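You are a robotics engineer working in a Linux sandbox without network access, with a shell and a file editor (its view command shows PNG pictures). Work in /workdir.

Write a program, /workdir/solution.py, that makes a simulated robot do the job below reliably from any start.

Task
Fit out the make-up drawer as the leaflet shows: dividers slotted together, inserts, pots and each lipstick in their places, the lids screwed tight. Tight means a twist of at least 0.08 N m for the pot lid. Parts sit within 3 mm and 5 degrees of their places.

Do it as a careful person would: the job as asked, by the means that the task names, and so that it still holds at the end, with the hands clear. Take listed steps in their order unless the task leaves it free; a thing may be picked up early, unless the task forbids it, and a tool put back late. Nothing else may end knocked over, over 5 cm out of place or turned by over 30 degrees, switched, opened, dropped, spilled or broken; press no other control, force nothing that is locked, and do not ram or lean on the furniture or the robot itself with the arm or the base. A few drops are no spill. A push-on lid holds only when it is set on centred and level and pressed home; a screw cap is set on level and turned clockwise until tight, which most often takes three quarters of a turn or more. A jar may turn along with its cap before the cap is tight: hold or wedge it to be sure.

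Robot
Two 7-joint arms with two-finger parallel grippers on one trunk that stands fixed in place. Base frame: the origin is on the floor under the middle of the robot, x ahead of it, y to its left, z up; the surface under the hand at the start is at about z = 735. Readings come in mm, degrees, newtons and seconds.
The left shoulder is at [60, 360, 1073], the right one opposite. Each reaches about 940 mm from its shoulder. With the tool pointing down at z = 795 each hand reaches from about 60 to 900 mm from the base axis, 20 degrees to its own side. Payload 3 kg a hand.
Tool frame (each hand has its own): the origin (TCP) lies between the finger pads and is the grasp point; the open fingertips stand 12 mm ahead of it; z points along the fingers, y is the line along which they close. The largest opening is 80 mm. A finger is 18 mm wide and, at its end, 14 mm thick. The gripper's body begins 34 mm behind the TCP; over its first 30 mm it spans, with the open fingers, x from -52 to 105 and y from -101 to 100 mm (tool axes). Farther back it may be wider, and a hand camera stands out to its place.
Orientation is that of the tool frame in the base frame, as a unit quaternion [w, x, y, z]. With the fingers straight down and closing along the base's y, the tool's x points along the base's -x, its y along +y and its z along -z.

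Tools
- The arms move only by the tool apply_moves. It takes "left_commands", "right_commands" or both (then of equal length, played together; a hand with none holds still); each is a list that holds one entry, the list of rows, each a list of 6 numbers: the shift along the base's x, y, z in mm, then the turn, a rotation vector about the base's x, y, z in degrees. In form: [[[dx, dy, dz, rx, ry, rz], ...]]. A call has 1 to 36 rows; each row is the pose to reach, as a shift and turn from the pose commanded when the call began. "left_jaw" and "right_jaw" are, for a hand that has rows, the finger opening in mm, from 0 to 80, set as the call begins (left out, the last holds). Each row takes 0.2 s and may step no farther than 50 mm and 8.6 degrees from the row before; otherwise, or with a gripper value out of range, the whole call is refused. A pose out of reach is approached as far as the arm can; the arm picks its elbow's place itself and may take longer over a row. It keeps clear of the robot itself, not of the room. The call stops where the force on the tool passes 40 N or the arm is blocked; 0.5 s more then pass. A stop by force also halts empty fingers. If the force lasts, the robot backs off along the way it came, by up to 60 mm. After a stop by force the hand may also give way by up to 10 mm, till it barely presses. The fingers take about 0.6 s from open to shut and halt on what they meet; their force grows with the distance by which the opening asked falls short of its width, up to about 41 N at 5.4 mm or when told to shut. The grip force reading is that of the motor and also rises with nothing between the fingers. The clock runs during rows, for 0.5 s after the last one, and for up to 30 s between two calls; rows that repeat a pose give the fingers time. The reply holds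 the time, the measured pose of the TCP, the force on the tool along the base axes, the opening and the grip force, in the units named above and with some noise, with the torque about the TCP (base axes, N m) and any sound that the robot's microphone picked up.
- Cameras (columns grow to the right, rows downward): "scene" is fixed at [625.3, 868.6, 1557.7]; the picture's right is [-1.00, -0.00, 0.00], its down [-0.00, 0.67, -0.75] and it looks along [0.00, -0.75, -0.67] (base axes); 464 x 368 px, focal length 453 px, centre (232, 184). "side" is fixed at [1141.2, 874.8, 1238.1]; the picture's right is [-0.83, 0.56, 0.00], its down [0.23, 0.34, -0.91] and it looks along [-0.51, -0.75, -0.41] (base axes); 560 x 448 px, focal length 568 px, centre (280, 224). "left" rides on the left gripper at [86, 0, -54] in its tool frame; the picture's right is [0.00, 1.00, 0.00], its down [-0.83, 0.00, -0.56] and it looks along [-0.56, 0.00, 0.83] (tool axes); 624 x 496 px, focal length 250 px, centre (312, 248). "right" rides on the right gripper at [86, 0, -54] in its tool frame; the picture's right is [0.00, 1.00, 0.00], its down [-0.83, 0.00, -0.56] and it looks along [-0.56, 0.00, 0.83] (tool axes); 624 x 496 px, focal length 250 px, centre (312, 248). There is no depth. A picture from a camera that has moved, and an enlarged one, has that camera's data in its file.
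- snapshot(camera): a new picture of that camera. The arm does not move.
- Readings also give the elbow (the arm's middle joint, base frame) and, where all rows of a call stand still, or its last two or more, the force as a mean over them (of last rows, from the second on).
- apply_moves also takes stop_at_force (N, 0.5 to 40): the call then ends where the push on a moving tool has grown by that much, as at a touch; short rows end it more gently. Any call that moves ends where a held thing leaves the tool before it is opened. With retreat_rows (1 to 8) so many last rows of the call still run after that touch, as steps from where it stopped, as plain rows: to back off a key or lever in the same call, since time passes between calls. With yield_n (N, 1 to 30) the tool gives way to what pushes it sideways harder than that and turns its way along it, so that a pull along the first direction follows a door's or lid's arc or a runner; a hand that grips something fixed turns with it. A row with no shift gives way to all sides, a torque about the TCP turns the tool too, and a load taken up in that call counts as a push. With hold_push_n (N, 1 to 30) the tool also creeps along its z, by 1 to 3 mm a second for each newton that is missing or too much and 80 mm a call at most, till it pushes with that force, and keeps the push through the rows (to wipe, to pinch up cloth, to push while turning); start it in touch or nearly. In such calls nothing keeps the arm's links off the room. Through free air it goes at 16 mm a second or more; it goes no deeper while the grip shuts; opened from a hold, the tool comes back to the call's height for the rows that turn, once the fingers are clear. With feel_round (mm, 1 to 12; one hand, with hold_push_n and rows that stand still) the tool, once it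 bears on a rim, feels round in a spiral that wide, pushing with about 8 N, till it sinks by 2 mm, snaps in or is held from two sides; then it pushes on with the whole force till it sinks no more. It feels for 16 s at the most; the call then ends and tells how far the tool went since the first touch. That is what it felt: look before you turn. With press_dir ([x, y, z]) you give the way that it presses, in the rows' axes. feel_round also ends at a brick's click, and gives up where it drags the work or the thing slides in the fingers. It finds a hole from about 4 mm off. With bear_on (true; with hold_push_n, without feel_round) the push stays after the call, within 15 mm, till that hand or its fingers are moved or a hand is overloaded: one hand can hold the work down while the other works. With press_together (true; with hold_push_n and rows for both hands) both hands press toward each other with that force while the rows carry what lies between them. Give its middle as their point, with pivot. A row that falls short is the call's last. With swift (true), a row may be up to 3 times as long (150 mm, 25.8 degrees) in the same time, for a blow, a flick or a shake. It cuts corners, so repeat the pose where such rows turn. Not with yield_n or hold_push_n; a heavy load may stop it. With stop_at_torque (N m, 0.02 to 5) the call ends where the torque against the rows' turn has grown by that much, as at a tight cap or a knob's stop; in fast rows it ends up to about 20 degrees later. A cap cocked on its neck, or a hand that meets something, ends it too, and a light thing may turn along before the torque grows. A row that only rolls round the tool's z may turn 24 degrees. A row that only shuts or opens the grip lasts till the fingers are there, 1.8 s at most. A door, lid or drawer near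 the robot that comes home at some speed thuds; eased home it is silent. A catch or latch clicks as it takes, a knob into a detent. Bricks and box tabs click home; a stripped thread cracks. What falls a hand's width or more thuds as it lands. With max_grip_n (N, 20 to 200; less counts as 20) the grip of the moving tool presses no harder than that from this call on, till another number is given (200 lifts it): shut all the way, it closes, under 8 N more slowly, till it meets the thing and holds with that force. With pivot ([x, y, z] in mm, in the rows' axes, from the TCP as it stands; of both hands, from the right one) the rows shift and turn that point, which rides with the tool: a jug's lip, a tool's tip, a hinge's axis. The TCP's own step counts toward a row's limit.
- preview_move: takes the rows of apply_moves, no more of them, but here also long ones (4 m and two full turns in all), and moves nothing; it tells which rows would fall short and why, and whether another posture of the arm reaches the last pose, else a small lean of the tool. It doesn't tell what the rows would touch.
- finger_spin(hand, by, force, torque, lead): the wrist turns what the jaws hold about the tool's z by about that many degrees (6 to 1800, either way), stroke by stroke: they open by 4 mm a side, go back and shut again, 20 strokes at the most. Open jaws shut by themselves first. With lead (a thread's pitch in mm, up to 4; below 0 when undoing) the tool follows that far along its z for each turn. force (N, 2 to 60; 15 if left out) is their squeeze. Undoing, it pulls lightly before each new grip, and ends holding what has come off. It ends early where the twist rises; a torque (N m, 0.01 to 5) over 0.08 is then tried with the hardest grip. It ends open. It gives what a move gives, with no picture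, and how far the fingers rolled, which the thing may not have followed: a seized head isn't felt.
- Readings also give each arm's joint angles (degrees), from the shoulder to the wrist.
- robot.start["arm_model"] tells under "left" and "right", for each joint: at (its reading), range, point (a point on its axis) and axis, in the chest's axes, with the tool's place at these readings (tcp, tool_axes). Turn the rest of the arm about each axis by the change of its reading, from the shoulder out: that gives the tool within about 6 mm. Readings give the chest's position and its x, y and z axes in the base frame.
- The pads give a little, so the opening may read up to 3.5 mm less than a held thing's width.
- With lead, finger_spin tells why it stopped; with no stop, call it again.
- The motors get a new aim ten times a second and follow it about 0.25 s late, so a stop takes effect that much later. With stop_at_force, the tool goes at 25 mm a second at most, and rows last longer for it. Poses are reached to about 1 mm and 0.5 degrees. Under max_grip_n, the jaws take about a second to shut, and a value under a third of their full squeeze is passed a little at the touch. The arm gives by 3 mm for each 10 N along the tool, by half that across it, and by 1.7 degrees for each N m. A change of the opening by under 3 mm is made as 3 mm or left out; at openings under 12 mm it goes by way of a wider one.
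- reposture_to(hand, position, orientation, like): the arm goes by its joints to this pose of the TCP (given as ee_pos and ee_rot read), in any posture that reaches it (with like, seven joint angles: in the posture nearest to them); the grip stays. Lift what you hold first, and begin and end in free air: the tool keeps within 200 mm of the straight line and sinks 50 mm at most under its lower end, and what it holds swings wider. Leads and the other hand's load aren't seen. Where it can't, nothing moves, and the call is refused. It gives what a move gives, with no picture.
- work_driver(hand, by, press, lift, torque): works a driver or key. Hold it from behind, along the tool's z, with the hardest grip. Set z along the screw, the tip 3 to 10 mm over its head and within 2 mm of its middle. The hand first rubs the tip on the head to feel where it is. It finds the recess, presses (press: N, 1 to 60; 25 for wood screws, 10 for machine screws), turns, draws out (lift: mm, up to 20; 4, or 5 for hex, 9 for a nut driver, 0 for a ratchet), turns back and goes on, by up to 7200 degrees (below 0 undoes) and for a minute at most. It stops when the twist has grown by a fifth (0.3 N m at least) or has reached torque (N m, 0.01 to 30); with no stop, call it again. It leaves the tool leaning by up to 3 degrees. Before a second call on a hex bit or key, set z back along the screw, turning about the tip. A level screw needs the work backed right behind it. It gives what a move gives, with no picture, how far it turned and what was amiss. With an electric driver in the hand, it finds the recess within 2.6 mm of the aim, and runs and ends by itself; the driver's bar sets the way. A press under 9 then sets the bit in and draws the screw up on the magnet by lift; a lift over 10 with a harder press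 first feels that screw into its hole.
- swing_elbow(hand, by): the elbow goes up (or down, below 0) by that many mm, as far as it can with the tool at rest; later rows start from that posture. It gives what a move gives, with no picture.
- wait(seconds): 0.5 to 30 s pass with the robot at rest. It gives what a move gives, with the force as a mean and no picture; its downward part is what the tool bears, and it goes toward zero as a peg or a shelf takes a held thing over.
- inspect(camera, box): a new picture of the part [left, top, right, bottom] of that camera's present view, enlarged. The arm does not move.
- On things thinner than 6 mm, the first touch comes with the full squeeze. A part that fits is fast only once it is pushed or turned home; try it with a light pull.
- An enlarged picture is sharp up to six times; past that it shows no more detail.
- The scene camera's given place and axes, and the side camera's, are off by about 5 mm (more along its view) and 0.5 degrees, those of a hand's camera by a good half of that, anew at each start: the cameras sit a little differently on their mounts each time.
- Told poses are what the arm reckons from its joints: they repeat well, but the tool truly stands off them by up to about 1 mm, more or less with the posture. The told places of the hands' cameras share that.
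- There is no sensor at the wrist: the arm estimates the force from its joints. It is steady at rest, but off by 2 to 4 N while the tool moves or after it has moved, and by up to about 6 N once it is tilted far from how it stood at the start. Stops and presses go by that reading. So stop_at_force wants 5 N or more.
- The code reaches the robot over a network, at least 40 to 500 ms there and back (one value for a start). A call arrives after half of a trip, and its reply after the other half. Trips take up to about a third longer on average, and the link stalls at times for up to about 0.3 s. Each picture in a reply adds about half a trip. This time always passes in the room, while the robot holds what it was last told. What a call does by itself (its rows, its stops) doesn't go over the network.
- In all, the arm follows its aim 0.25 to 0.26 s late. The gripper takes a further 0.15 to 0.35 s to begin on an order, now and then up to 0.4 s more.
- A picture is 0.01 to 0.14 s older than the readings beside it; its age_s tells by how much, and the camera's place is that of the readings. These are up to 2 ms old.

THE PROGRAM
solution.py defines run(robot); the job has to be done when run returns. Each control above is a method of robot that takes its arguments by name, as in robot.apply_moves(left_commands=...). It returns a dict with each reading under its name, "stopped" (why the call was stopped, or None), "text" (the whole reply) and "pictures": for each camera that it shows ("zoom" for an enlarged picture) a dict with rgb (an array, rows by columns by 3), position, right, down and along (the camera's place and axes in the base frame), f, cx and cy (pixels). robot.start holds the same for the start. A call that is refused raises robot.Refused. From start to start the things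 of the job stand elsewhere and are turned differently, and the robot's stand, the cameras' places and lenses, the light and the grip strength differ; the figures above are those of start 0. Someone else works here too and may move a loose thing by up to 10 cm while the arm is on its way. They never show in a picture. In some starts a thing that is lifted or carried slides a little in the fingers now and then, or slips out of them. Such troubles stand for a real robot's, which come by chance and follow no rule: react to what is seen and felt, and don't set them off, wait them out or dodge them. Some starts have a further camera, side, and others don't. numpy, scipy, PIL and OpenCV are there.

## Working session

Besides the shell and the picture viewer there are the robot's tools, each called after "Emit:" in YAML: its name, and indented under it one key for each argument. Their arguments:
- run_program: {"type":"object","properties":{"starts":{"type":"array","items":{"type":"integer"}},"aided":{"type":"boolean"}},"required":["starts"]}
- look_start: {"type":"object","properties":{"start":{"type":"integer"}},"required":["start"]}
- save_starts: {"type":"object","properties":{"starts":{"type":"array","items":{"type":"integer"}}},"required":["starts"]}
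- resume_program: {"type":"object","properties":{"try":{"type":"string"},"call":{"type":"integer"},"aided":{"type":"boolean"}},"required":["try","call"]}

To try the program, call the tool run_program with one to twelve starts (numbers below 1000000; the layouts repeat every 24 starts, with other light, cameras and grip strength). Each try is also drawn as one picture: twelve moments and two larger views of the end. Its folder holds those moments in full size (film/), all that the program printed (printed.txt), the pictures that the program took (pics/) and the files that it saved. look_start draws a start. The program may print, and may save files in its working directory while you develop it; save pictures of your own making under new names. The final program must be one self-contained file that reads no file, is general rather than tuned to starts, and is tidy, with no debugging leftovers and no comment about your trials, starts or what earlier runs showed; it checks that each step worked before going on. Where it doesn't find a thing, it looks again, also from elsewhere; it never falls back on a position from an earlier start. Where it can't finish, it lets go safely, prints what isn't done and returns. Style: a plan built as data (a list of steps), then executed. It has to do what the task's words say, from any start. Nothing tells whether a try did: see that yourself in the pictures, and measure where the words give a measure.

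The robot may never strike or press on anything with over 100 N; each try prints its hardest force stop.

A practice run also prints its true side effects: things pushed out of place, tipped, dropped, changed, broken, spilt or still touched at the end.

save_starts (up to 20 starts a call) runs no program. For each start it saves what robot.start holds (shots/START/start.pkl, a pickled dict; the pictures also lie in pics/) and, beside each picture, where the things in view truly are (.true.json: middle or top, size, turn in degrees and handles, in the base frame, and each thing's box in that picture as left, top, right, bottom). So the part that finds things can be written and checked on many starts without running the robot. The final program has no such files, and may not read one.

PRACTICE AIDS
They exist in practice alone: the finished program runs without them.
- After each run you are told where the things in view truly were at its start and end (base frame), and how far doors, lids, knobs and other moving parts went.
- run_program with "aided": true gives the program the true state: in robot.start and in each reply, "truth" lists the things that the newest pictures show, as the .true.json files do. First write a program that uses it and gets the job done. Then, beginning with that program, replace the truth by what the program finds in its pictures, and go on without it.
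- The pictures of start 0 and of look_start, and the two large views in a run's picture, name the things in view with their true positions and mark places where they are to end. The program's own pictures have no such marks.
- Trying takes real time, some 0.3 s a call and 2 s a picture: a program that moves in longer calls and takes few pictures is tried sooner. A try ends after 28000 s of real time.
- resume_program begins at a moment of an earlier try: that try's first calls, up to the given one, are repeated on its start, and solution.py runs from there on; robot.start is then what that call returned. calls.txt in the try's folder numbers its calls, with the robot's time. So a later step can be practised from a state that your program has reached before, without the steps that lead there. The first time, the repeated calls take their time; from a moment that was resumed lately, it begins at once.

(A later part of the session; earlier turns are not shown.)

```bash
cd /workdir; cat src/c_vision.py src/e_arm.py
```

```text
# ---------------------------------------------------------------- pictures and edge fitting

class View:
    """A picture with its camera. blockers: (shape, pose) pairs that stood in the way when it was taken."""

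    def __init__(self, picture, mount=None, white=255.0):
        self.rgb, self.white = picture['rgb'], white
        u, _, vt = np.linalg.svd(np.array([picture['right'], picture['down'], picture['along']], float).T)
        self.told = np.eye(4)
        self.told[:3, :3], self.told[:3, 3] = u @ vt, picture['position']
        self.pose = self.told if mount is None else self.told @ mount
        self.focal = picture['f']
        self.centre = np.array([picture['cx'], picture['cy']]) - 0.5
        self.blockers = []

    @cached_property
    def tone(self):
        """The picture with its dark parts lifted, so that edges in shade count too."""
        return 16 * np.sqrt(self.rgb.astype(np.float32) + 8)

    @cached_property
    def grain(self):
        """The edge strength that noise alone gives."""
        smooth = self.tone[:-8:2] + self.tone[1:-7:2] + self.tone[3:-5:2] + self.tone[5:-3:2] + self.tone[6:-2:2]
        return np.median(norm(smooth[::4, 2:] - smooth[::4, :-2], axis=2)) / 10

    @lru_cache(48)
    def likeness(self, colour):
        """How much each pixel looks like a colour, from 0 to 1."""
        (hue, width), saturations, values = COLOURS[colour]
        h, s, v = cv2.split(cv2.cvtColor((self.rgb / self.white).astype(np.float32), cv2.COLOR_RGB2HSV))
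        like = np.maximum(np.clip(2.5 - 2 * abs(wrap(h - hue)) / width, 0, 1), np.clip(2 - s / 0.035, 0, 1))
        for channel, (low, high) in ((s, saturations), (v, values)):
            like *= np.clip(np.minimum(channel - low, high - channel) / 0.1 + 0.5, 0, 1)
        return like

    @property
    def eye(self):
        return self.pose[:3, 3]

    def local(self, points):
        return (points - self.eye) @ self.pose[:3, :3]

    def project(self, points, nearest=1e-3):
        q = self.local(points)
        return self.centre + self.focal * q[..., :2] / np.maximum(q[..., 2:], nearest)

    def meets(self, uv, z):
        """Where the rays through some pixels meet a level plane."""
        rays = np.c_[(uv - self.centre) / self.focal, np.ones(len(uv))] @ self.pose[:3, :3].T
        return self.eye + rays * (z - self.eye[2]) / np.minimum(rays[:, 2:], -1e-3)

    def shows(self, points, others=(), border=4):
        """Which points lie in the picture with nothing known in front of them."""
        uv = self.project(points)
        seen = ((uv > border) & (uv < np.array(self.rgb.shape[1::-1]) - 1 - border)).all(-1) & (self.local(points)[:, 2] > 14)
        for shape, pose in self.blockers + list(others):
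            box = self.project(apply(pose, shape.corners))
            near = seen & ((uv > box.min(0) - 8) & (uv < box.max(0) + 8)).all(-1)
            if near.any():
                seen[near] = ~shape.hides(pose, points[near], self.eye, 0.8)
        return seen


def pixels(image, uv):
    uv = uv.astype(np.float32)
    return cv2.remap(image, uv[..., 0], uv[..., 1], cv2.INTER_LINEAR, borderMode=cv2.BORDER_REPLICATE)


class Probe:
    """The edge strength of one view along lines that cross a shape's visible edges."""

    def __init__(self, view, shape, pose, reach, others):
        points, tangents = shape.seen_from(pose, view.eye), shape.tangents @ pose[:3, :3].T
        self.view = view
        self.used = view.shows(points, others) & ~shape.hides(pose, points, view.eye, -0.3)
        points, tangents = points[self.used], tangents[self.used]
        self.count = len(points)
        if not self.count:
            return
        self.uv = view.project(points)
        along = view.project(points + 0.2 * tangents) - self.uv
        along /= norm(along, axis=1, keepdims=True) + 1e-9
        self.normal = along[:, ::-1] * [-1, 1]
        self.scale = view.focal / view.local(points)[:, 2]
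        self.step = np.maximum(1.0, self.scale * reach / 40)
        self.half = int(np.ceil(max(2, (reach * self.scale / self.step).max())))
        across = np.arange(-self.half - 2, self.half + 3)[None, :, None] * (self.normal * self.step[:, None])[:, None]
        line = np.mean([pixels(view.tone, (self.uv + k * along)[:, None] + across) for k in (-3, -1.5, 0, 1.5, 3)], 0)
        self.strength = norm(line[:, 2:] - line[:, :-2], axis=2) / 2

    def slopes(self, points, pivot):
        """Pixels across each edge per mm and degree that the body moves in the pivot frame."""
        q = self.view.local(points)
        pull = np.c_[self.normal, -(self.normal * q[:, :2]).sum(1) / q[:, 2]] * (self.view.focal / q[:, 2:])
        pull = pull @ self.view.pose[:3, :3].T @ pivot[:3, :3]
        return np.c_[pull, np.radians(np.cross(apply(inv(pivot), points), pull))]

    def peaks(self, reach):
        """The best edge on each line: its offset in pixels and whether it stands out."""
        g = self.strength
        offsets = np.arange(-self.half, self.half + 1) * self.step[:, None]
        limit = np.maximum(reach * self.scale, 2)[:, None]
        merit = g[:, 1:-1] * (g[:, 1:-1] >= g[:, 2:]) * (g[:, 1:-1] > g[:, :-2])
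        merit = merit * np.exp(-(offsets / limit) ** 2) * (abs(offsets) <= limit)
        rows, k = np.arange(len(g)), merit.argmax(1)
        a, b, c = g[rows, k], g[rows, k + 1], g[rows, k + 2]
        shift = np.clip(0.5 * (a - c) / np.minimum(a - 2 * b + c, -1e-6), -1, 1)
        return offsets[rows, k] + shift * self.step, (merit[rows, k] > 0) & (b > max(1.5, 2.4 * self.view.grain))


Fit = namedtuple('Fit', 'pose score count')


def vote(shape, pose, views, spans, pivot, others):
    """The pose within the spans, six half-ranges in the pivot frame, whose edges gather most contrast."""
    radius = norm(apply(inv(pivot) @ pose, shape.points), axis=1).mean()
    travel = np.asarray(spans, float) * np.r_[1, 1, 1, [np.radians(radius)] * 3]
    grain = max(0.5, travel.max() / 10)
    axes = [np.linspace(-s, s, 2 * int(np.ceil(t / grain)) + 1) for s, t in zip(spans, travel)]
    moves = np.stack(np.meshgrid(*axes, indexing='ij'), -1).reshape(-1, 6).astype(np.float32)
    total = np.zeros(len(moves))
    for view in views:
        probe = Probe(view, shape, pose, norm(travel) + 1, others)
        if probe.count:
            keep = np.arange(0, probe.count, probe.count // 400 + 1)
            slopes = (probe.slopes(apply(pose, shape.points[probe.used]), pivot) / probe.step[:, None])[keep]
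            g = probe.strength[keep]
            g = ndimage.gaussian_filter1d(g / (g + 8), 0.4 * grain * np.median(probe.scale / probe.step), axis=1)
            index = np.clip(np.rint(moves @ slopes.T.astype(np.float32)).astype(np.int32) + probe.half + 1, 0, g.shape[1] - 1)
            total += g[np.arange(len(keep)), index].sum(1) * probe.count / len(keep)
    total *= 1 - 0.004 * ((moves / np.maximum(spans, 1e-6)) ** 2).sum(1)
    return pivot @ twist(moves[total.argmax()]) @ inv(pivot) @ pose if total.any() else pose


def fit(shape, pose, views, sigma, spans=None, pivot=None, others=(), mount_sigma=None, reaches=(2.0, 1.2, 0.8, 0.8)):
    """Fit a shape's edges to pictures.

    sigma tells how free the pose is along and about the axes of the pivot frame (the pose itself unless given).
    With mount_sigma the views' common camera mount is fitted too. The score is the share of visible edge points
    that have an edge under them."""
    offset = np.eye(4) if pivot is None else inv(pose) @ pivot
    if spans is not None:
        pose = vote(shape, pose, views, spans, pose @ offset, others)
    prior = 1 / np.maximum(np.r_[sigma, np.zeros(6) if mount_sigma is None else mount_sigma], 1e-4) ** 2
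    moved, score, count = np.zeros(12), 0.0, 0
    for reach in reaches:
        slopes, misses, floors, count = [], [], [], 0
        for view in views:
            probe = Probe(view, shape, pose, reach, others)
            if probe.count:
                points = apply(pose, shape.points[probe.used])
                miss, found = probe.peaks(reach)
                both = np.c_[probe.slopes(points, pose @ offset), -probe.slopes(points, view.pose)]
                slopes.append((both / probe.scale[:, None])[found])
                misses.append((miss / probe.scale)[found])
                floors.append(0.5 / probe.scale[found])
                count += probe.count
        if sum(map(len, misses)) < 8:
            return Fit(pose, 0.0, count)
        slopes, misses, floors = np.vstack(slopes), np.concatenate(misses), np.concatenate(floors)
        step = np.zeros(12)
        for _ in range(5):
            noise = np.hypot(0.25, floors)
            weight = 1 / (1 + ((misses - slopes @ step) / np.hypot(0.25 * reach, floors)) ** 2) / noise ** 2 / 4
            step = np.linalg.solve((slopes.T * weight) @ slopes + np.diag(prior), slopes.T @ (weight * misses) - prior * moved)
        moved += step
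        pose = pose @ offset @ twist(step[:6]) @ inv(offset)
        if mount_sigma is not None:
            for view in views:
                view.pose = view.pose @ twist(step[6:])
        score = (abs(misses - slopes @ step) < np.hypot(0.45, floors)).sum() / count
    return Fit(pose, score, count)


def contrast(shape, pose, views, others):
    """How strong the edges are that lie right under a shape's own, from 0 to 1. Faint reflections count for little."""
    strengths = [[0.0]]
    for probe in (Probe(view, shape, pose, 1.0, others) for view in views):
        if probe.count:
            offsets = np.arange(-probe.half - 1, probe.half + 2) * (probe.step / np.hypot(0.5 * probe.scale, 1))[:, None]
            strengths.append((probe.strength * np.exp(-offsets ** 2)).max(1))
    strengths = np.concatenate(strengths)
    return np.mean(strengths / (strengths + 16))


def calibrate(views, drawer):
    """Fit the drawer together with the mount of the camera that took the views. Gives the fit and the mount."""
    singles = [(v, fit(DRAWER.shape, drawer, [v], [5, 5, 5, 0, 0, 1], [20, 20, 0, 0, 0, 2], reaches=(4, 3, 2)))
               for v in views]
    points = DRAWER.shape.points[::40]
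    sightings = [(v, v.local(apply(f.pose, points))) for v, f in singles if f.score > 0.5 and f.count > 200]

    def misses(p):
        errors = [p[:6] / MOUNT_SIGMA / 3, p[6:] / 100]
        for view, seen in sightings:
            q = apply(inv(view.told @ twist(p[:6])) @ drawer @ frame(p[6], p[7], 0, p[8]), points)
            errors.append(np.cross(q, seen / norm(seen, axis=1, keepdims=True)).ravel() / len(points) ** 0.5)
        return np.concatenate(errors)

    p = least_squares(misses, np.zeros(9), loss='soft_l1', f_scale=0.3).x
    for view in views:
        view.pose = view.told @ twist(p[:6])
    found = fit(DRAWER.shape, drawer @ frame(p[6], p[7], 0, p[8]), views, [3, 3, 0, 0, 0, 1],
                mount_sigma=MOUNT_SIGMA / 2, reaches=(2.5, 1.5, 1.0, 0.8, 0.8))
    return found, inv(views[0].told) @ views[0].pose


# ---------------------------------------------------------------- one arm

class Trouble(Exception):
    """Something went wrong that a fresh attempt may mend."""


class FellShort(Trouble):
    """An arm did not get to a pose from the posture that it was in."""


class Arm:
    """An arm with its gripper and camera. pose and width are its newest readings.

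    Each move ends a little beside the place that was asked for. stray tells by how much, from the mean over the last moves."""

    def __init__(self, robot, side):
        self.robot, self.side = robot, side
        self.sign = 1 if side == 'left' else -1
        model = robot.start['arm_model'][side]
        self.shoulder = np.add(robot.start['chest position'], model['point'][1])
        self.roll_range, self.easy_joints = model['range'][6], model['at']
        self.parking = tool_pose(346, 525 * self.sign, 1100, 0)
        self.note(robot.start)
        self.lens = View(robot.snapshot(camera=side)['pictures'][side])
        self.camera = inv(self.pose) @ self.lens.told
        self.mount, self.white, self.stray, self.moves = np.eye(4), 210.0, np.zeros(3), 0

    def note(self, reply):
        w, x, y, z = reply[self.side + '_ee_rot']
        self.pose = np.eye(4)
        self.pose[:3, :3], self.pose[:3, 3] = Rotation.from_quat([x, y, z, w]).as_matrix(), reply[self.side + '_ee_pos']
        self.width = reply[self.side + '_gripper_width']
        self.force = np.array(reply[self.side + '_wrist_force'])
        self.elbow = np.array(reply[self.side + '_elbow'])
        return reply['stopped']

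    @property
    def aim(self):
        return frame(*-self.stray) @ self.pose

    @property
    def body(self):
        return [(hand_shape(round(self.width), True), self.pose)]

    def posture(self, tool):
        """The wrist's distance from the shoulder, the arm's azimuth and the last joint's angle for a tool pose."""
        axis = tool[:3, 2]
        flange = tool[:3, 3] - 207 * axis - self.shoulder
        outward = flange - (flange @ axis) * axis
        middle = np.mean(self.roll_range)
        roll = middle + wrap(self.sign * (heading_of(tool) - bearing(flange)) - middle)
        return norm(flange - 88 * outward / norm(outward)), bearing(flange), roll

    def strain(self, tool, margin=0):
        """Zero for an easy pose, rising toward the arm's limits, infinite beyond them."""
        stretch, _, roll = self.posture(tool)
        spare = min(roll - self.roll_range[0], self.roll_range[1] - roll) - margin
        if not 188 < stretch < 708 or spare < 12 or norm(tool[:2, 3]) < 230:
            return np.inf
        return max(0, stretch - 660) / 20 + max(0, 290 - stretch) / 20 + max(0, 45 - spare) / 10

    def strain_below(self, tool):
        """The worst strain on the way down to a pose."""
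        return max(self.strain(tool), self.strain(at_height(tool, TABLE + 150)))

    def line(self, a, b, step=45.0, turn=8.0):
        """Poses from a straight to b, eased at both ends, turning the way that the last joint can."""
        (_, azimuth_a, roll_a), (_, azimuth_b, roll_b) = self.posture(a), self.posture(b)
        swing = azimuth_b - azimuth_a + self.sign * (roll_b - roll_a)
        rest = untwist(inv(frame(yaw=swing) @ a) @ b) * [0, 0, 0, 1, 1, 1]
        shift = b[:3, 3] - a[:3, 3]
        count = int(max(norm(shift) / step, (abs(swing) + norm(rest)) / turn) + 0.5) + 1
        poses = []
        for t in np.r_[(np.arange(count) + 0.5) / count, 1]:
            poses.append(frame(yaw=t * swing) @ a @ twist(t * rest))
            poses[-1][:3, 3] = a[:3, 3] + t * shift
        return poses

    def commands(self, poses):
        rows, last = [], np.zeros(3)
        for pose in poses:
            turn = untwist(pose @ inv(self.pose))[3:]
            last = min(turn, turn * (1 - 360 / max(norm(turn), 1e-6)), key=lambda t: norm(t - last))
            rows.append(np.r_[pose[:3, 3] - self.aim[:3, 3], last].round(3).tolist())
        return {self.side + '_commands': [rows]}

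    def reaches(self, waypoints):
        poses = [p for a, b in zip([self.pose] + waypoints, waypoints) for p in self.line(a, b, 2000, 120)]
        return 'every row is in reach' in self.robot.preview_move(**self.commands(poses[:36]))['text']

    def play(self, poses, jaw=None, **options):
        """Run through the poses, a row each. Tells why it was stopped, if it was."""
        if jaw is not None:
            options[self.side + '_jaw'] = float(jaw)
        stopped = self.note(self.robot.apply_moves(**self.commands(poses), **options))
        stray = self.pose[:3, 3] - poses[-1][:3, 3]
        self.moves = 1 if stopped or norm(stray) > 1.6 else min(self.moves + 1, 6)
        self.stray = stray * (1 - 1 / self.moves)
        if stopped and 'left the tool' in stopped:
            raise Trouble(f'something slipped out of the {self.side} hand')
        return stopped

    def go(self, target, step=45.0, jaw=None):
        """Move through free air."""
        for _ in range(3):
            poses = self.line(self.pose, target, step) + [target]
            for part in np.array_split(poses, len(poses) // 21 + 1):
                if self.play(part, jaw):
                    raise Trouble(f'the {self.side} arm was stopped on its way')
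                if norm(self.pose[:3, 3] - part[-1][:3, 3]) > 3 or norm(untwist(self.pose @ inv(part[-1]))[3:]) > 2:
                    log('  short', self.side, untwist(self.pose @ inv(part[-1]))[3:], self.pose[:3, 3] - part[-1][:3, 3])
                    break
            else:
                return
        raise FellShort(f'the {self.side} arm fell short')

    def raise_elbow(self):
        """Bring the elbow back up if turning the hand has swung it far out."""
        azimuth = self.posture(self.pose)[1]
        if abs(apply(inv(frame(*self.shoulder, azimuth)), self.elbow)[1]) > 150:
            before = self.elbow
            self.note(self.robot.swing_elbow(hand=self.side, by=300))
            log('elbow', self.side, before, self.elbow)

    def unwind(self):
        """Go as near to the parking spot as can be, and take up an easy posture there."""
        spot = self.parking
        for target in (at_height(self.pose, spot[2, 3]), spot):
            with suppress(FellShort):
                self.go(target)
        x, y, z, w = Rotation.from_matrix(spot[:3, :3]).as_quat()
        self.note(self.robot.reposture_to(hand=self.side, position=spot[:3, 3].tolist(), orientation=[w, x, y, z],
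                                          like=self.easy_joints))

    def feel(self, target, force=7.0, step=4.0, start=None):
        """Move slowly until something is touched. Tells whether it was."""
        poses = self.line(self.aim if start is None else start, target, max(step, norm(target[:3, 3] - self.pose[:3, 3]) / 30), 2.0)
        return bool(self.play(poses, stop_at_force=force))

    def jaws(self, opening):
        self.play([self.aim] * 5, opening)
        return self.width

    def look(self, points=None):
        """A picture from the hand, enlarged on the points if there are any."""
        size = np.array(self.lens.rgb.shape[1::-1])
        low, high = np.zeros(2), size
        if points is not None:
            uv = self.lens.project(apply(self.lens.told @ inv(self.pose @ self.camera @ self.mount), points))
            low, high = np.clip([uv.min(0), uv.max(0)], 0, size)
            half = size * np.clip(((high - low + 12) / size).max(), 1 / 6, 1) / 2
            middle = np.clip((low + high) / 2, half, size - half)
            low, high = middle - half, middle + half
        if (high - low)[0] < 0.9 * size[0]:
            box = np.rint(np.r_[low, high]).astype(int).tolist()
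            picture = self.robot.inspect(camera=self.side, box=box)['pictures']['zoom']
        else:
            picture = self.robot.snapshot(camera=self.side)['pictures'][self.side]
        view = View(picture, self.mount, self.white)
        self.pose = view.told @ inv(self.camera)
        view.blockers.append((hand_shape(round(self.width)), self.pose))
        return view

    def aimed(self, target, height, heading, pitch):
        """The tool pose at a height from which the camera looks at a point."""
        tool = tool_pose(0, 0, height, heading, pitch)
        camera = tool @ self.camera
        hit = camera[:3, 3] + camera[:3, 2] * (target[2] - camera[2, 3]) / camera[2, 2]
        return frame(*(target[:2] - hit[:2])) @ tool
```

```bash
cd /workdir; cat src/f_scene.py
```

```text
# ---------------------------------------------------------------- what is where

class Thing:
    """A thing on the table. It rides along with its carrier, which is an arm, another thing or nothing."""

    def __init__(self, kind, pose, carrier=None):
        self.kind, self.shape, self.carrier = kind, kind.shape, carrier
        self.pose, self.failed_grips, self.views = pose, [], []

    @property
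    def pose(self):
        return self.local if self.carrier is None else self.carrier.pose @ self.local

    @pose.setter
    def pose(self, pose):
        self.local = pose if self.carrier is None else inv(self.carrier.pose) @ pose

    def hand_to(self, carrier):
        pose, self.carrier = self.pose, carrier
        self.pose = pose

    @property
    def corners(self):
        return apply(self.pose, self.shape.corners)

    @property
    def outline(self):
        return hull(self.corners)


class Scene:
    """The two arms and all that is known of the things around them."""

    def __init__(self, robot):
        self.robot = robot
        self.arms = [Arm(robot, 'left'), Arm(robot, 'right')]
        self.things, self.missing = [], []
        self.drawer = self.leaflet = self.rack = None

    def add(self, kind, pose, carrier=None):
        self.things.append(Thing(kind, pose, carrier))
        return self.things[-1]

    def bodies(self, *without):
        return [(t.shape, t.pose) for t in self.things if t not in without]

    def loose(self):
        """The parts that stand on the table."""
        return [t for t in self.things if t.carrier is None and t.kind.hold]

    def riders(self, holder):
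        return [t for t in self.things if t.carrier is holder]

    def forget(self, thing):
        """Count a thing as missing, so that it is sought anew around where it was."""
        thing.hand_to(None)
        self.things.remove(thing)
        self.missing.append(thing)

    def lose(self, *things):
        for thing in things:
            self.forget(thing)
        raise Trouble('not where it was: ' + ', '.join(t.kind.name for t in things))

    # ---- moving about

    def clearance(self, points, *without):
        """How near any of the points come to the table or to a thing."""
        least = points[:, 2].min() - TABLE
        for thing in self.things:
            if thing not in without and not isinstance(thing.carrier, Arm):
                corners = thing.corners
                near = points[((points > corners.min(0) - 25) & (points < corners.max(0) + 25)).all(1)]
                if len(near):
                    least = min(least, -thing.shape.depth(thing.pose, near).max())
        return least

    def other(self, arm):
        return self.arms[self.arms[0] is arm]

    def load(self, arm):
        return next((t for t in self.things if t.carrier is arm), None)

    def park(self, arm):
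        if norm(arm.pose[:3, 3] - arm.parking[:3, 3]) > 20:
            self.route(arm, arm.parking)

    def travel(self, arm, target, jaw=None):
        """Take an arm to a pose, with the other one out of its way."""
        self.park(self.other(arm))
        self.route(arm, target, jaw)

    def route(self, arm, target, jaw=None):
        try:
            self.cross(arm, target, jaw)
        except FellShort:
            log('UNWIND', arm.side)
            arm.unwind()
            self.cross(arm, target, jaw)

    def cross(self, arm, target, jaw):
        """Rise, cross over at the lowest height that clears everything, and come down."""
        held = self.load(arm)
        skin = hand_points(80 if held is None else round(arm.width))
        if held:
            skin = np.vstack([skin, apply(held.local, held.shape.corners)])
        lowest = min(apply(arm.pose, skin)[:, 2].min() - arm.pose[2, 3], apply(target, skin)[:, 2].min() - target[2, 3])
        for height in TABLE - lowest + np.array([84, 120, 170, 230, 290]):
            start, end = (at_height(p, max(p[2, 3], height)) for p in (arm.pose, target))
            swept = np.vstack([apply(p, skin) for p in arm.line(start, end, 25, 6)])
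            if self.leaflet and self.clearance(swept) > 10:
                break
        if start[2, 3] > arm.pose[2, 3] + 3:
            arm.go(start)
        arm.go(end, jaw=jaw)
        arm.raise_elbow()
        if end[2, 3] > target[2, 3]:
            arm.go(target)

    def viewpoint(self, arm, target, height, turn=0.0):
        """A pose that the arm can take, at about that height and heading, to look at a point; None if there is none."""
        azimuth = bearing(target - arm.shoulder)
        for share, pitch, lift in itertools.product((1, 0.6, 0), (-12, 0, 12, 24), (0, 60)):
            tool = arm.aimed(target, height + lift, azimuth + share * turn, pitch)
            if arm.strain(tool) < 2 and self.clearance(apply(tool, hand_points(80))) > 25 and arm.reaches([tool]):
                return tool
        return None

    def glance(self, arm, target, height, turn=0.0, points=None):
        """A list with the picture from such a viewpoint, empty if there is none."""
        self.park(self.other(arm))
        tool = self.viewpoint(arm, target, height, turn)
        if tool is None:
            return []
        self.travel(arm, tool, 80)
        return [arm.look(points)]

    def nearest_arm(self, point):
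        return min(self.arms, key=lambda arm: norm(arm.shoulder - point))


class Surveyor(Scene):
    """Finds things with the cameras."""

    # ---- the first survey

    def find_drawer(self):
        pictures = [self.robot.snapshot(camera=name)['pictures'][name] for name in self.robot.start['pictures']]
        found = max((spot_drawer(View(p)) for p in pictures), key=lambda f: f.score)
        for x, y in itertools.product((650, 400), (0, 400, -400)):
            if found.score < 0.6:
                aim = np.array([x, y, TABLE])
                found = max([found] + [spot_drawer(v) for v in self.glance(self.nearest_arm(aim), aim, HIGH)],
                            key=lambda f: f.score)
        if found.score < 0.5:
            raise Trouble('the drawer is not to be seen')
        self.drawer = self.add(DRAWER, levelled(found.pose, TABLE))

    def overview(self, arm):
        """Pictures from above of this arm's share of the table around the drawer."""
        aims = apply(self.drawer.pose, np.c_[disc(1, 8) * [280, 230], np.zeros(8)])
        stops = [(aim, 0) for aim in aims if self.nearest_arm(aim) is arm]
        stops += [(self.drawer.pose[:3, 3], turn) for turn in (-60, 60)]
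        return [view for aim, turn in stops for view in self.glance(arm, aim, HIGH, turn)]

    def calibrate(self, arm, views):
        """Learn from pictures of the empty drawer how the hand's camera truly sits and what white looks like in it."""
        fits = [calibrate(views, self.drawer.pose @ frame(yaw=turn)) for turn in (0, 180)]
        found, mount = max(fits, key=lambda f: f[0].score)
        if found.score < 0.45:
            raise Trouble(f'the {arm.side} camera does not make out the drawer')
        self.drawer.pose, arm.mount, arm.white = found.pose, mount, white_of(views, found.pose)
        for view in views:
            view.pose, view.white = view.told @ mount, arm.white

    def survey(self):
        self.things, self.leaflet = [], None
        self.find_drawer()
        arms = sorted(self.arms, key=lambda arm: -norm(arm.shoulder - self.drawer.pose[:3, 3]))
        shots = {arm: self.overview(arm) for arm in arms}
        for arm in arms:
            if shots[arm]:
                self.calibrate(arm, shots[arm])
        self.leaflet = self.find_leaflet(sum(shots.values(), []))
        for arm in arms[::-1]:
            for turn, height in ((-120, 170), (-60, 130), (0, 110), (40, 150), (80, 130)):
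                shots[arm] += self.glance(arm, self.drawer.pose[:3, 3], TABLE + height, turn * arm.sign)
            if shots[arm]:
                self.calibrate(arm, shots[arm])
        self.check_drawer()
        return sum(shots.values(), [])

    def candidates(self, kind, views, half, count):
        """Places around the drawer that look like a kind of thing and are not taken by a known one."""
        step, yaws = {'leaflet': (8, range(0, 360, 5)), 'rack': (5, range(0, 360, 5)),
                      'lipstick stand': (3, range(0, 90, 10))}.get(kind.name, (3, [0]))
        big = [(t.shape, t.pose) for t in self.things if t in (self.drawer, self.leaflet)]
        return scan(kind, views, self.drawer.pose[:3, 3], half, step, yaws, count, [t.outline for t in self.things], big)

    def find_leaflet(self, views):
        pose, match = self.candidates(LEAFLET, views, 450, 1)[0]
        if match < 0.3:
            raise Trouble('the leaflet is not to be seen')
        return self.add(LEAFLET, fit(LEAFLET.shape, pose, views, [10, 10, 0, 0, 0, 3], [12, 12, 0, 0, 0, 4],
                                     others=self.bodies(), reaches=(5, 4, 3)).pose)

    def find_rack(self, views):
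        pose, match = self.candidates(RACK, views, 520, 1)[0]
        if match < 0.45:
            raise Trouble('the rack of dividers is not to be seen')
        self.rack = self.add(RACK, pose)
        for y in RACK_SLOTS:
            self.add(LONG if y > 0 else SHORT, pose @ frame(0, y, RACK_FLOOR), self.rack)
        self.rack.pose = self.rack_home = self.fit_holder(self.rack, pose, views, [3, 3, 0, 0, 0, 2], [12, 12, 0, 0, 0, 4]).pose

    def fit_holder(self, holder, pose, views, sigma, spans):
        """Fit the rack or the drawer together with the dividers that stand in it."""
        dividers = [t for t in self.riders(holder) if t.kind in DIVIDERS]
        shape = holder.shape
        for divider in dividers:
            shape = shape.plus(divider.shape, divider.local)
        return fit(shape, pose, views, sigma, spans, others=self.bodies(holder, *dividers))

    def find(self, kind, views, count):
        """The poses of up to so many upright things of a kind, the surest first."""
        rated = []
        for pose, match in self.candidates(kind, views, 540, count + 2):
            if match > 0.25:
                found = settle(kind, pose, views, self.bodies())
                rated.append((match * found.score, found.pose))
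        return [pose for rating, pose in sorted(rated, key=lambda r: -r[0]) if rating > 0.17][:count]

    def take_stock(self):
        """Find the drawer, the leaflet, the rack and all the loose parts."""
        views = self.survey()
        self.find_rack(views)
        for kind, count in STOCK:
            for pose in self.find(kind, views, count):
                self.add(kind, pose)
        self.table = hull(np.vstack([t.corners for t in self.loose() + [self.drawer, self.rack]]))

    # ---- finding things again

    def search_host(self, host, views, radius):
        """The best fit of the drawer or the rack, tried at many poses around where it was."""
        starts = [levelled(host.pose, TABLE) @ frame(x, y, 0, yaw) for x, y in lattice(*[np.arange(-radius, radius + 1, 30)] * 2)
                  for yaw in (-20, -10, 0, 10, 20) if np.hypot(x, y) < radius + 15]
        return max((self.fit_holder(host, start, views, [3, 3, 0, 0, 0, 2], [16, 16, 0, 0, 0, 5]) for start in starts),
                   key=lambda f: f.score * min(f.count, 400) ** 0.5)

    def sight_host(self, arm, host, views):
        """Measure anew where the drawer, the rack or a thing in the drawer stands."""
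        level = levelled(host.pose, TABLE if host.carrier is None else TABLE + FLOOR)
        sigma = [3, 3, 1, 0.2, 0.2, 1] if host is self.drawer else [2, 2, 0.7, 0.2, 0.2, 2]
        found = self.fit_holder(host, level, views, sigma, [4, 4, 0, 0, 0, 0])
        log('host', host.kind.name, untwist(inv(level) @ found.pose), found.score, found.count)
        if found.score > 0.55 and found.count > 25:
            host.pose = found.pose
            return
        holder, back = host.carrier or host, arm.pose
        found = self.search_host(holder, [arm.look()], 0)
        if found.score < 0.55:
            arm.go(at_height(back, max(back[2, 3], TABLE + 220)))
            found = self.search_host(holder, [arm.look()], 120)
        log('host sought', untwist(inv(holder.pose) @ found.pose), found.score, found.count)
        if found.score < 0.55:
            raise Trouble(f'the {holder.kind.name} is not to be seen')
        before, holder.pose = holder.pose, found.pose
        if norm(holder.corners - apply(before, holder.shape.corners), axis=1).max() > 12:
            raise Trouble(f'the {holder.kind.name} has moved')
        arm.go(back)

    def check_drawer(self):
        middle = self.drawer.pose[:3, 3]
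        arm = self.nearest_arm(middle)
        self.sight_host(arm, self.drawer, self.glance(arm, middle, TABLE + 200))

    def gone(self, things, views):
        """Those of the things that the views show not to be where they were."""
        fits = [refit(t.shape, t.pose, views, self.bodies(t)) for t in things]
        log('  watch', [(t.kind.name, round(float(f.score), 2), f.count) for t, f in zip(things, fits) if f.count > 30])
        return [t for t, found in zip(things, fits) if found.count > 30 and found.score < 0.35]

    def free_slots(self, *without):
        taken = [t.local[1, 3] for t in self.riders(self.rack) if t not in without]
        return [y for y in RACK_SLOTS if all(abs(y - other) > 10 for other in taken)]

    def seek(self, kind, centre, *hunches):
        """Look for one more thing of a kind around a point, from more sides if need be. Tells whether it was found."""
        arm, centre, views = self.nearest_arm(centre), np.r_[centre[:2], TABLE], []
        area = centre + np.c_[disc(120 + kind.shape.size.max() / 2), np.zeros(16)]
        for stops in (((0, 290), (-50, 220), (50, 220)), ((-110, 250), (110, 250))):
            views += [view for turn, height in stops for view in self.glance(arm, centre, TABLE + height, turn, area)]
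            if not views:
                continue
            for thing in self.gone(self.loose(), views):
                self.forget(thing)
            found = self.fit_holder(self.rack, self.rack.pose, views, [2, 2, 0, 0, 0, 2], [6, 6, 0, 0, 0, 3])
            if found.score > 0.55 and found.count > 300:
                self.rack.pose = found.pose
            slots = [self.rack.pose @ frame(x, y, RACK_FLOOR) for y in self.free_slots() for x in range(-24, 25, 8)]
            found = Hunt(kind, views, self.bodies(), centre, 130).locate(list(hunches) + slots * (kind in DIVIDERS))
            log('sought', kind.name, found.score, found.count, 'tilt', round(tilt_of(found.pose)), 'lean', round(norm(lean_of(found.pose))), apply(found.pose, kind.shape.middle) - centre, 'in drawer', apply(inv(self.drawer.pose) @ found.pose, kind.shape.middle), 'in rack', apply(inv(self.rack.pose) @ found.pose, kind.shape.middle))
            if found.score > 0.55 and found.count > 60:
                self.admit(kind, found.pose).views = views
                return True
        return False

    def admit(self, kind, pose):
        """Note a thing that was found; a divider that stands in a slot rides with the rack."""
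        thing = self.add(kind, pose if kind.period else pose @ frame(yaw=bearing(pose[2])))
        x, y, z = (inv(self.rack.pose) @ pose)[:3, 3]
        slot = min(RACK_SLOTS, key=lambda slot: abs(slot - y))
        if kind in DIVIDERS and tilt_of(pose) < 6 and abs(x) < 60 and abs(y - slot) < 2 and abs(z - RACK_FLOOR) < 3:
            thing.carrier, thing.local = self.rack, frame(x, slot, RACK_FLOOR)
        return thing

    def seek_missing(self):
        for _ in range(8):
            if self.missing:
                thing = self.missing.pop(0)
                stood = [thing.pose] * int(thing.corners[:, 2].min() < TABLE + RIM)
                self.seek(thing.kind, apply(thing.pose, thing.shape.middle), *stood)

    def seek_everywhere(self, kind):
        views = [view for arm in self.arms for view in self.overview(arm)]
        tried = []
        for pose in Hunt(kind, views, self.bodies(), self.drawer.pose[:3, 3], 540).guesses():
            if gap(kind.shape.footprint(pose), self.table) < 150 and all(apart(pose, other) > 80 for other in tried):
                tried.append(pose)
                if self.seek(kind, apply(pose, kind.shape.middle)):
                    return True
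        return False
```

```bash
cd /workdir; cat src/g_handle.py
```

```text
# ---------------------------------------------------------------- picking and placing

# A place for a thing: its host (None: the table), its pose in the host, the height there of the first edge that it has to
# pass on the way down, how far aside it keeps until then, and the least drop.
Place = namedtuple('Place', 'host pose mouth aside drop', defaults=((0, 0), 0))
# A grip: the tool's pose and the side that it comes from, both in the thing's frame, the width and depth held, and its pitch.
Grip = namedtuple('Grip', 'pose side width depth pitch cost')
# One way to carry a thing: the opening to take it with, the pose that it is to have in its host,
# the opening to leave it with, and how far above that pose the fingers must let go.
Way = namedtuple('Way', 'arm grip opening goal release drop', defaults=(None,) * 4)


def face_grips(shape, face, hold):
    """The grips from the side that the z of a face's frame points to."""
    found, body = [], hand_points(80)[hand_points(80)[:, 2] < -30]
    for heading, offset, depth, pitch in itertools.product(hold.headings, hold.offsets, hold.depths, range(-28, 29, 7)):
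        height = hold.top - depth + depth / 2 * np.cos(np.radians(pitch)) + 9 * abs(np.sin(np.radians(pitch)))
        pose = face @ frame(0, 0, height, heading) @ tool_pose(-offset, 0, 0, 0, pitch) @ frame(z=depth / 2 - FINGERTIP)
        if shape.depth(np.eye(4), apply(pose, body)).max() < -5:
            cost = abs(pitch) / 7 + abs(offset) / 40 + (hold.depths[0] - depth) / 3
            found.append(Grip(pose, face[:3, 2], hold.width, depth, pitch, cost))
    return found


@lru_cache
def top_grips(shape, hold):
    return face_grips(shape, np.eye(4), hold)


@lru_cache
def side_grips(shape, box, period):
    """The grips on a block from its other sides. The fingers close across it; a plate they also take aslant, by its edges."""
    found, plate = [], box[1] < 6
    aslant = [face @ twist([0, 0, 0, roll, 0, 0]) for face in FACES[2:4] for roll in (-32, -16, 16, 32)]
    for face in FACES[1:] + aslant * plate:
        size = abs(face[:3, :3]) @ box
        base = frame(z=box[2] / 2) @ inv(face) @ frame(z=-size[2] / 2)
        axes = [k for k in (0, 1) if size[k] < 62]
        for k in [k for k in axes if abs(face[k, 2]) < 0.5] or axes:
            end = size[1 - k] / 2 - 10
            hold = Hold(size[k], size[2], (14, 8), (90 - 90 * k, 270 - 90 * k), np.linspace(-end, end, 2 * int(end / 24 + 0.9) + 1))
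            if plate and size[k] > 6:
                hold = hold._replace(depths=(size[2] + 4, size[2] - 0.5))
            elif not period:
                hold = hold._replace(offsets=(0,), **(dict(headings=ANY) if face is FACES[1] else dict(depths=(26,))))
            found += face_grips(shape, base, hold)
    return found


def tool_at(pose, grip, back=0.0):
    """The tool's pose for a grip on a thing at a pose, so far back along its way in."""
    return pose @ frame(*back * grip.side) @ grip.pose


def frame_of(host):
    return np.eye(4) if host is None else host.pose


def pressing(point, heading, pitch):
    """The tool pose at which the lowest edge of the fingertips lies across a point."""
    return tool_pose(*point, heading, pitch) @ frame(-9 * np.sign(pitch), 0, -FINGERTIP)


class Handler(Surveyor):
    """Takes things up and sets them into their places."""

    # ---- choosing a way

    def hand_room(self, tool, opening, thing):
        return self.clearance(apply(tool, hand_points(opening)), thing)

    def opening_for(self, thing, start, grip):
        """The cost and the widest opening with which the fingers fit around a thing, or None."""
        tool = tool_at(start, grip, max(0, 7 - grip.depth))
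        for cost, slack, margin in ((0, 7, 3), (0.7, 4.5, 1.5), (2, 2.5, 0.7), (3, 1.5, 0.3)):
            opening = max(grip.width + 2 * slack, 13)
            if self.hand_room(tool, opening, thing) > margin:
                return cost, opening
        return None

    def release_for(self, thing, way, place):
        """The cost, the opening and the drop with which the fingers can let go of a thing, or None."""
        tool = frame_of(place.host) @ way.goal @ way.grip.pose
        guided = min(0.55 * (place.mouth - place.pose[2, 3]), 15)
        for drop, (cost, slack) in itertools.product(np.arange(place.drop, guided + 0.1, 2), ((0, 4), (0.3, 1.5))):
            opening = max(way.grip.width + 2 * slack, 13)
            if self.hand_room(raised(tool, drop), opening, thing) > 0.6:
                return cost + (drop - place.drop) / 6, opening, drop
        return None

    def takings(self, thing, start, grips):
        """The arms and grips that reach a thing at a pose from above, with their costs."""
        for arm, grip in itertools.product(self.arms, grips):
            slant = np.degrees(np.arccos(np.clip(start[2, :3] @ grip.side, -1, 1)))
            if slant < 48:
                setbacks = sum(abs(grip.pose[:3, 1] @ other.pose[:3, 1]) > 0.9 for other in thing.failed_grips)
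                strain = arm.strain_below(start @ grip.pose) + (arm.pose[2, 3] > HIGH)
                yield grip.cost + slant / 10 + 2 * setbacks + strain, Way(arm, grip)

    def ways(self, thing, start, place, takings=None):
        """The ways to carry a thing from a pose to a place, or just to take it, with their costs, the easiest first."""
        if takings is None:
            takings = self.takings(thing, start, top_grips(thing.shape, thing.kind.hold))
        options, order = [], itertools.count()

        def offer(cost, way):
            if cost < np.inf:
                heapq.heappush(options, (cost, next(order), way))

        for taking in takings:
            offer(*taking)
        while options:
            cost, _, way = heapq.heappop(options)
            if way.opening is None:
                if taking := self.opening_for(thing, start, way.grip):
                    offer(cost + taking[0], way._replace(opening=taking[1]))
            elif place is None or way.release:
                yield cost, way
            elif way.goal is None:
                roll = way.arm.posture(start @ way.grip.pose)[2]
                for turn in range(0, 360, thing.kind.period or 45):
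                    goal = place.pose @ frame(yaw=turn)
                    leave = frame_of(place.host) @ goal @ way.grip.pose
                    offer(cost + way.arm.strain_below(leave) + abs(roll - way.arm.posture(leave)[2]) / 150, way._replace(goal=goal))
            elif leaving := self.release_for(thing, way, place):
                offer(cost + leaving[0], way._replace(release=leaving[1], drop=leaving[2]))

    def effort(self, thing, start, place):
        return next(self.ways(thing, start, place), [np.inf])[0]

    def onward(self, thing, way, place):
        """The cost and the easiest way to a place with a given arm and grip; None if there is none."""
        return next(self.ways(thing, thing.pose, place, [(0, Way(*way[:3]))]), None)

    def choose(self, thing, place, takings=None):
        """The easiest way that the robot confirms it can follow, or None."""
        for cost, way in itertools.islice(self.ways(thing, thing.pose, place, takings), 20):
            self.park(self.other(way.arm))
            ends = [thing.pose] if place is None else [thing.pose, frame_of(place.host) @ way.goal]
            stops = [[at_height(tool, TABLE + 150), tool] for tool in (end @ way.grip.pose for end in ends)]
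            if way.arm.reaches([pose for over, tool in stops for pose in (over, tool, over)]):
                log('way', thing.kind.name, way.arm.side, 'cost', float(cost), 'at', way.grip.pose[:3, 3], 'pitch', round(pitch_of(thing.pose @ way.grip.pose)), 'stretch', [round(way.arm.posture(s[1])[0]) for s in stops], way.opening, way.release, way.drop)
                return way
        return None

    # ---- picking

    def watch(self, arm, thing):
        """Make sure that the things that stand around one are still where they were."""
        if gone := self.gone([t for t in self.loose() if t is not thing and apart(t.pose, thing.pose) < 160], [arm.look()]):
            self.lose(*gone)

    def relook(self, arm, thing):
        """Find a thing anew from close by."""
        if thing.carrier is self.rack:
            views = [arm.look()]
            self.sight_host(arm, self.rack, views)
            found = fit(thing.shape, thing.pose, views, [2, 0.3, 0, 0, 0, 0.2], [5, 0, 0, 0, 0, 0], others=self.bodies(thing))
        else:
            views = [arm.look(np.vstack([thing.corners + [x, y, 0] for x, y in square(12)]))]
            if tilt_of(thing.pose) < 1 and thing.kind not in DIVIDERS:
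                found = settle(thing.kind, thing.pose, views, self.bodies(thing))
                found = found._replace(pose=nearest_twin(found.pose, thing.pose, thing.kind.period))
            else:
                thing.views = thing.views + views
                pose = polish(thing.kind, thing.pose, thing.views, self.bodies(thing)).pose
                found = refit(thing.shape, pose, views, self.bodies(thing))
        log('relook', thing.kind.name, untwist(inv(thing.pose) @ found.pose), found.score, found.count)
        if found.count > 25:
            if found.score < 0.5:
                self.lose(thing)
            thing.pose = found.pose

    def close_on(self, thing, way):
        """Feel down to a grip and shut the fingers. A flat thing is taken with the fingertips on what it lies on."""
        arm, grip = way.arm, way.grip
        target = tool_at(thing.pose, grip, -2 * (grip.depth < 6))
        for _ in range(2):
            touched = arm.feel(target)
            short = norm(arm.pose[:3, 3] - tool_at(thing.pose, grip)[:3, 3])
            if short < (3 if touched or grip.depth < 6 else 1.2):
                break
        log('grip', thing.kind.name, untwist(inv(tool_at(thing.pose, grip)) @ arm.pose))
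        if short > 3.5 or not max(grip.width - 5, 1.5) < arm.jaws(0) < grip.width + 2.5:
            thing.failed_grips, thing.views = thing.failed_grips + [grip], []
            arm.jaws(way.opening)
            arm.go(tool_at(thing.pose, grip, grip.depth + 15), 10)
            raise Trouble(f'the fingers did not get hold of the {thing.kind.name}')

    def grasp(self, thing, way):
        arm, grip = way.arm, way.grip
        clear = max(grip.depth, thing.kind.hold.depths[0])
        self.travel(arm, raised(tool_at(thing.pose, grip, clear + 12), 48), way.opening)
        self.relook(arm, thing)
        self.watch(arm, thing)
        arm.go(tool_at(thing.pose, grip, clear + 12))
        self.relook(arm, thing)
        if self.hand_room(tool_at(thing.pose, grip, max(0, 7 - grip.depth)), way.opening, thing) < -0.5:
            raise Trouble(f'the fingers have no room around the {thing.kind.name}')
        self.close_on(thing, way)

    def take_over(self, thing, way):
        """Note that a thing is in a hand now, squared and centred by the fingers."""
        thing.hand_to(way.arm)
        off = untwist(thing.local @ way.grip.pose)
        thing.way, thing.gripped = way, twist(off * [thing.kind is not POT, 0, 1, 0, 1, 0]) @ inv(way.grip.pose)

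    def pick(self, thing, way):
        self.grasp(thing, way)
        stood, thing.origin = tilt_of(thing.pose) < 1, (way.arm, way.arm.pose)
        self.take_over(thing, way)
        way.arm.go(raised(way.arm.pose, 25), 8)
        if not stood:
            self.sight_load(way.arm, thing, [way.arm.look(), way.arm.look(thing.corners)], 0)

    # ---- placing

    def sight_load(self, arm, thing, views, doubt=0.055):
        """Measure where the held thing sits in the hand: as it was gripped, unless a slide fits better by more than the doubt."""
        start, others = arm.pose @ thing.gripped, self.bodies(thing) + self.other(arm).body
        pivot = arm.pose @ inv(tool_pose(0, 0, 0, 0, thing.way.grip.pitch))
        sigma, spans = ([0, 0.7, 0.3, 0.2, 0.2, 0.5], None) if thing.kind in DIVIDERS else ([1, 0.7, 0.7, 0.5, 1, 2], [2, 1, 0, 0, 0, 0])
        firm = fit(thing.shape, start, views, sigma, spans, pivot, others)
        slides = [fit(thing.shape, pivot @ frame(z=-down) @ inv(pivot) @ start, views, np.maximum(sigma, [1, 0, 2.5, 0, 2.5, 0]),
                      [0, 1, 3, 0, 8, 0], pivot, others) for down in (-2, 2, 7, 12) if doubt < 1]
        best = max([firm] + slides, key=lambda f: contrast(thing.shape, f.pose, views, others) * (1 + doubt * (f is firm)))
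        log('load', 'SLID' * (best is not firm), *[x for f in (firm, best)[:1 + (best is not firm)] for x in (untwist(inv(pivot) @ f.pose @ inv(start) @ pivot), f.score, contrast(thing.shape, f.pose, views, others))], best.count, arm.width)
        if best.score < 0.25:
            raise Trouble(f'the {thing.kind.name} is not to be seen in the hand')
        thing.pose = best.pose
        if best is not firm:
            thing.gripped = thing.local

    def sight(self, arm, thing, host, doubt=0.055):
        """Measure the held thing and its host. Gives the pictures."""
        views = [arm.look(None if host in (self.drawer, self.rack, None) else host.corners), arm.look(thing.corners)]
        self.sight_load(arm, thing, views, doubt)
        if host is not None:
            self.sight_host(arm, host, views)
        return views

    def line_up(self, arm, thing, place, way):
        """Tell whether the held thing is right over the mouth of its place; if it is not, move it there."""
        goal = frame_of(place.host) @ at_height(way.goal, place.mouth + 2.5)
        turn = untwist(goal @ inv(thing.pose))[3:]
        log('miss', untwist(inv(goal) @ thing.pose), arm.stray, arm.moves)
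        if norm(turn) < 0.7 and abs(np.radians(turn[2])) * thing.shape.size[0] < 0.7:
            if norm(goal[:3, 3] - thing.pose[:3, 3]) < 1.3:
                return True
            turn *= 0
        # The arm cannot turn by less than half a degree, so a fine turn is made by way of a wider one.
        tool, wide = (twist([*goal[:3, 3], *by]) @ frame(*-thing.pose[:3, 3]) @ arm.pose
                      for by in (turn, turn + [0, 0, 2 * (0 < norm(turn) < 0.7)]))
        arm.play(arm.line(arm.pose, raised(wide, 5), 3, 2)[-28:] + [raised(tool, dz) for dz in (4, 2.5, 1, 0)], stop_at_force=7)
        return False

    def lower(self, arm, thing, place, way):
        """Lower the lined-up thing into its place. Tells whether it went all the way in."""
        seat = raised(frame_of(place.host) @ way.goal, way.drop)
        tool = frame(*seat[:3, 3] - thing.pose[:3, 3]) @ arm.pose
        arm.feel(raised(tool, -3 * (way.drop == 0)), step=1.5, start=at_height(tool, arm.pose[2, 3]))
        log('down', thing.pose[2, 3] - seat[2, 3], untwist(inv(seat) @ thing.pose), arm.force)
        return thing.pose[2, 3] < seat[2, 3] + (5 if thing.kind in DIVIDERS else 2.5)

    def set_in(self, arm, thing, place, way, gate):
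        """Bring a held thing down beside the walls to the mouth of its place, and lower it into that."""
        self.sight(arm, thing, place.host)
        arm.go(at_height(frame_of(place.host) @ gate, thing.pose[2, 3]) @ inv(thing.local))
        if arm.feel(frame_of(place.host) @ gate @ inv(thing.local)):
            raise Trouble(f'the {thing.kind.name} met something on its way down')
        for again in (False, True, True, True):
            for count in range(6):
                self.sight(arm, thing, place.host, 0 if again and not count else 0.055)
                if self.line_up(arm, thing, place, way):
                    break
            start = arm.pose
            if self.lower(arm, thing, place, way):
                return
            log('RETRY')
            arm.go(raised(start, 3), 4)
        raise Trouble(f'the {thing.kind.name} did not go in')

    def sight_groove(self, divider, seat, views):
        """Turn the drawer about the far one of two grooves till the near one, which the camera sees best, fits exactly."""
        end = divider.shape.size[0] / 2 * np.sign(apply(inv(divider.pose), views[0].eye)[0])
        sides = Shape(DRAWER.shape.solids, [apply(seat, [(0.97 * end, y, 0), (end, y, 0)]) for y in (-2.35, 2.35)], 0.1)
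        found = fit(sides, self.drawer.pose, views, [0, 0, 0, 0, 0, 1], None, self.drawer.pose @ seat @ frame(-end),
                    self.bodies(self.drawer), reaches=(1.5, 1, 0.8))
        log('groove', untwist(inv(self.drawer.pose @ seat @ frame(end)) @ found.pose @ seat @ frame(end)), found.score, found.count)
        if found.score > 0.7:
            self.drawer.pose = found.pose

    def slot_in(self, arm, divider, place, way, gate):
        """Lower a held divider into its grooves. Its tilt cannot be seen, so it is first set level on the rim beside them."""
        self.sight(arm, divider, self.drawer, 1)
        tool = self.drawer.pose @ at_height(gate, RIM) @ inv(divider.local)
        arm.go(raised(tool, 35))
        if not arm.feel(raised(tool, -10), step=1.5):
            raise Trouble(f'the {divider.kind.name} did not meet the rim')
        log('rim', arm.pose[2, 3] - tool[2, 3], arm.force)
        divider.pose = self.drawer.pose @ levelled(inv(self.drawer.pose) @ divider.pose, RIM)
        divider.gripped = divider.local
        arm.go(raised(arm.aim, 6), 3)
        self.sight_groove(divider, at_height(way.goal, RIM), self.sight(arm, divider, self.drawer, 1))
        for _ in range(10):
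            if self.line_up(arm, divider, place, way):
                break
        start = arm.pose
        if not self.lower(arm, divider, place, way):
            log('RETRY')
            arm.go(raised(start, 60), 8)
            raise Trouble(f'the {divider.kind.name} did not go in')

    def put(self, thing, place, way):
        arm, grooves = way.arm, thing.kind in DIVIDERS and place.host is self.drawer
        gate = frame(*place.aside) @ at_height(way.goal, place.mouth + 2.5)
        above = frame_of(place.host) @ gate
        self.travel(arm, at_height(above, max(TABLE + 72, above[2, 3] + 20 + 12 * grooves)) @ inv(thing.local))
        if place.host and place.host.carrier:
            self.sight_host(arm, place.host.carrier, [arm.look()])
        (self.slot_in if grooves else self.set_in)(arm, thing, place, way, gate)
        thing.hand_to(place.host)
        thing.local, thing.failed_grips = way.goal, []
        arm.jaws(way.release)
        arm.go(raised(arm.aim, thing.kind.hold.depths[0] + 35), 8)

    # ---- pressing with the fingertips

    def reach_down(self, point, opening, *without):
        """The arm and the tool pose with which the fingertips most easily press on a point."""
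        options = []
        for arm, pitch, turn in itertools.product(self.arms, (0, 7, 14, 21, -7, -14), range(0, 360, 15)):
            tool = pressing(point, heading_of(arm.pose) + turn, pitch)
            options.append((arm.strain_below(tool) + abs(pitch) / 7 + abs(wrap(turn)) / 90 + 2 * (arm.pose[2, 3] > HIGH), arm, tool))
        for cost, arm, tool in sorted(options, key=lambda option: option[0]):
            if cost < np.inf and self.clearance(apply(raised(tool, 2), hand_points(opening)), *without) > 1:
                return arm, tool
        raise Trouble('the fingertips cannot get there')

    def touch(self, arm, tool, force=6, above=4):
        """Feel down to a pose at which the fingertips should meet something. Gives how much higher they met it."""
        arm.go(raised(tool, above), 8)
        if not arm.feel(raised(tool, -8 - force / 3), force, 1.5):
            raise Trouble('the fingertips met nothing')
        return arm.pose[2, 3] - tool[2, 3]

    def rub(self, arm, centre, target, turn, push):
        """Press the touching fingertips on a thing, draw its centre to a target, turn it about that, and lift off."""
        touch, down = inv(frame(*centre)) @ arm.pose, dict(hold_push_n=push, press_dir=[0, 0, -1])
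        arm.play([arm.pose] * 6, **down)
        shares = np.r_[np.linspace(0, 1, int(norm(target - centre) / 4) + 2)[1:], np.ones(int(abs(turn) / 8.3) + 2)]
        turns = np.r_[np.linspace(0, turn, len(shares) - 1), turn]
        rows = [frame(*centre + share * (target - centre), 0, angle) @ touch for share, angle in zip(shares, turns)]
        for part in np.array_split(rows, len(rows) // 37 + 1):
            arm.play([at_height(row, arm.pose[2, 3]) for row in part], **down)
        log('rub', arm.side, round(pitch_of(arm.pose)), turn, push, 'off', arm.pose[:2, 3] - rows[-1][:2, 3], arm.force)
        arm.play([raised(arm.pose, dz) for dz in (4, 12, 22, 32, 32)])
```

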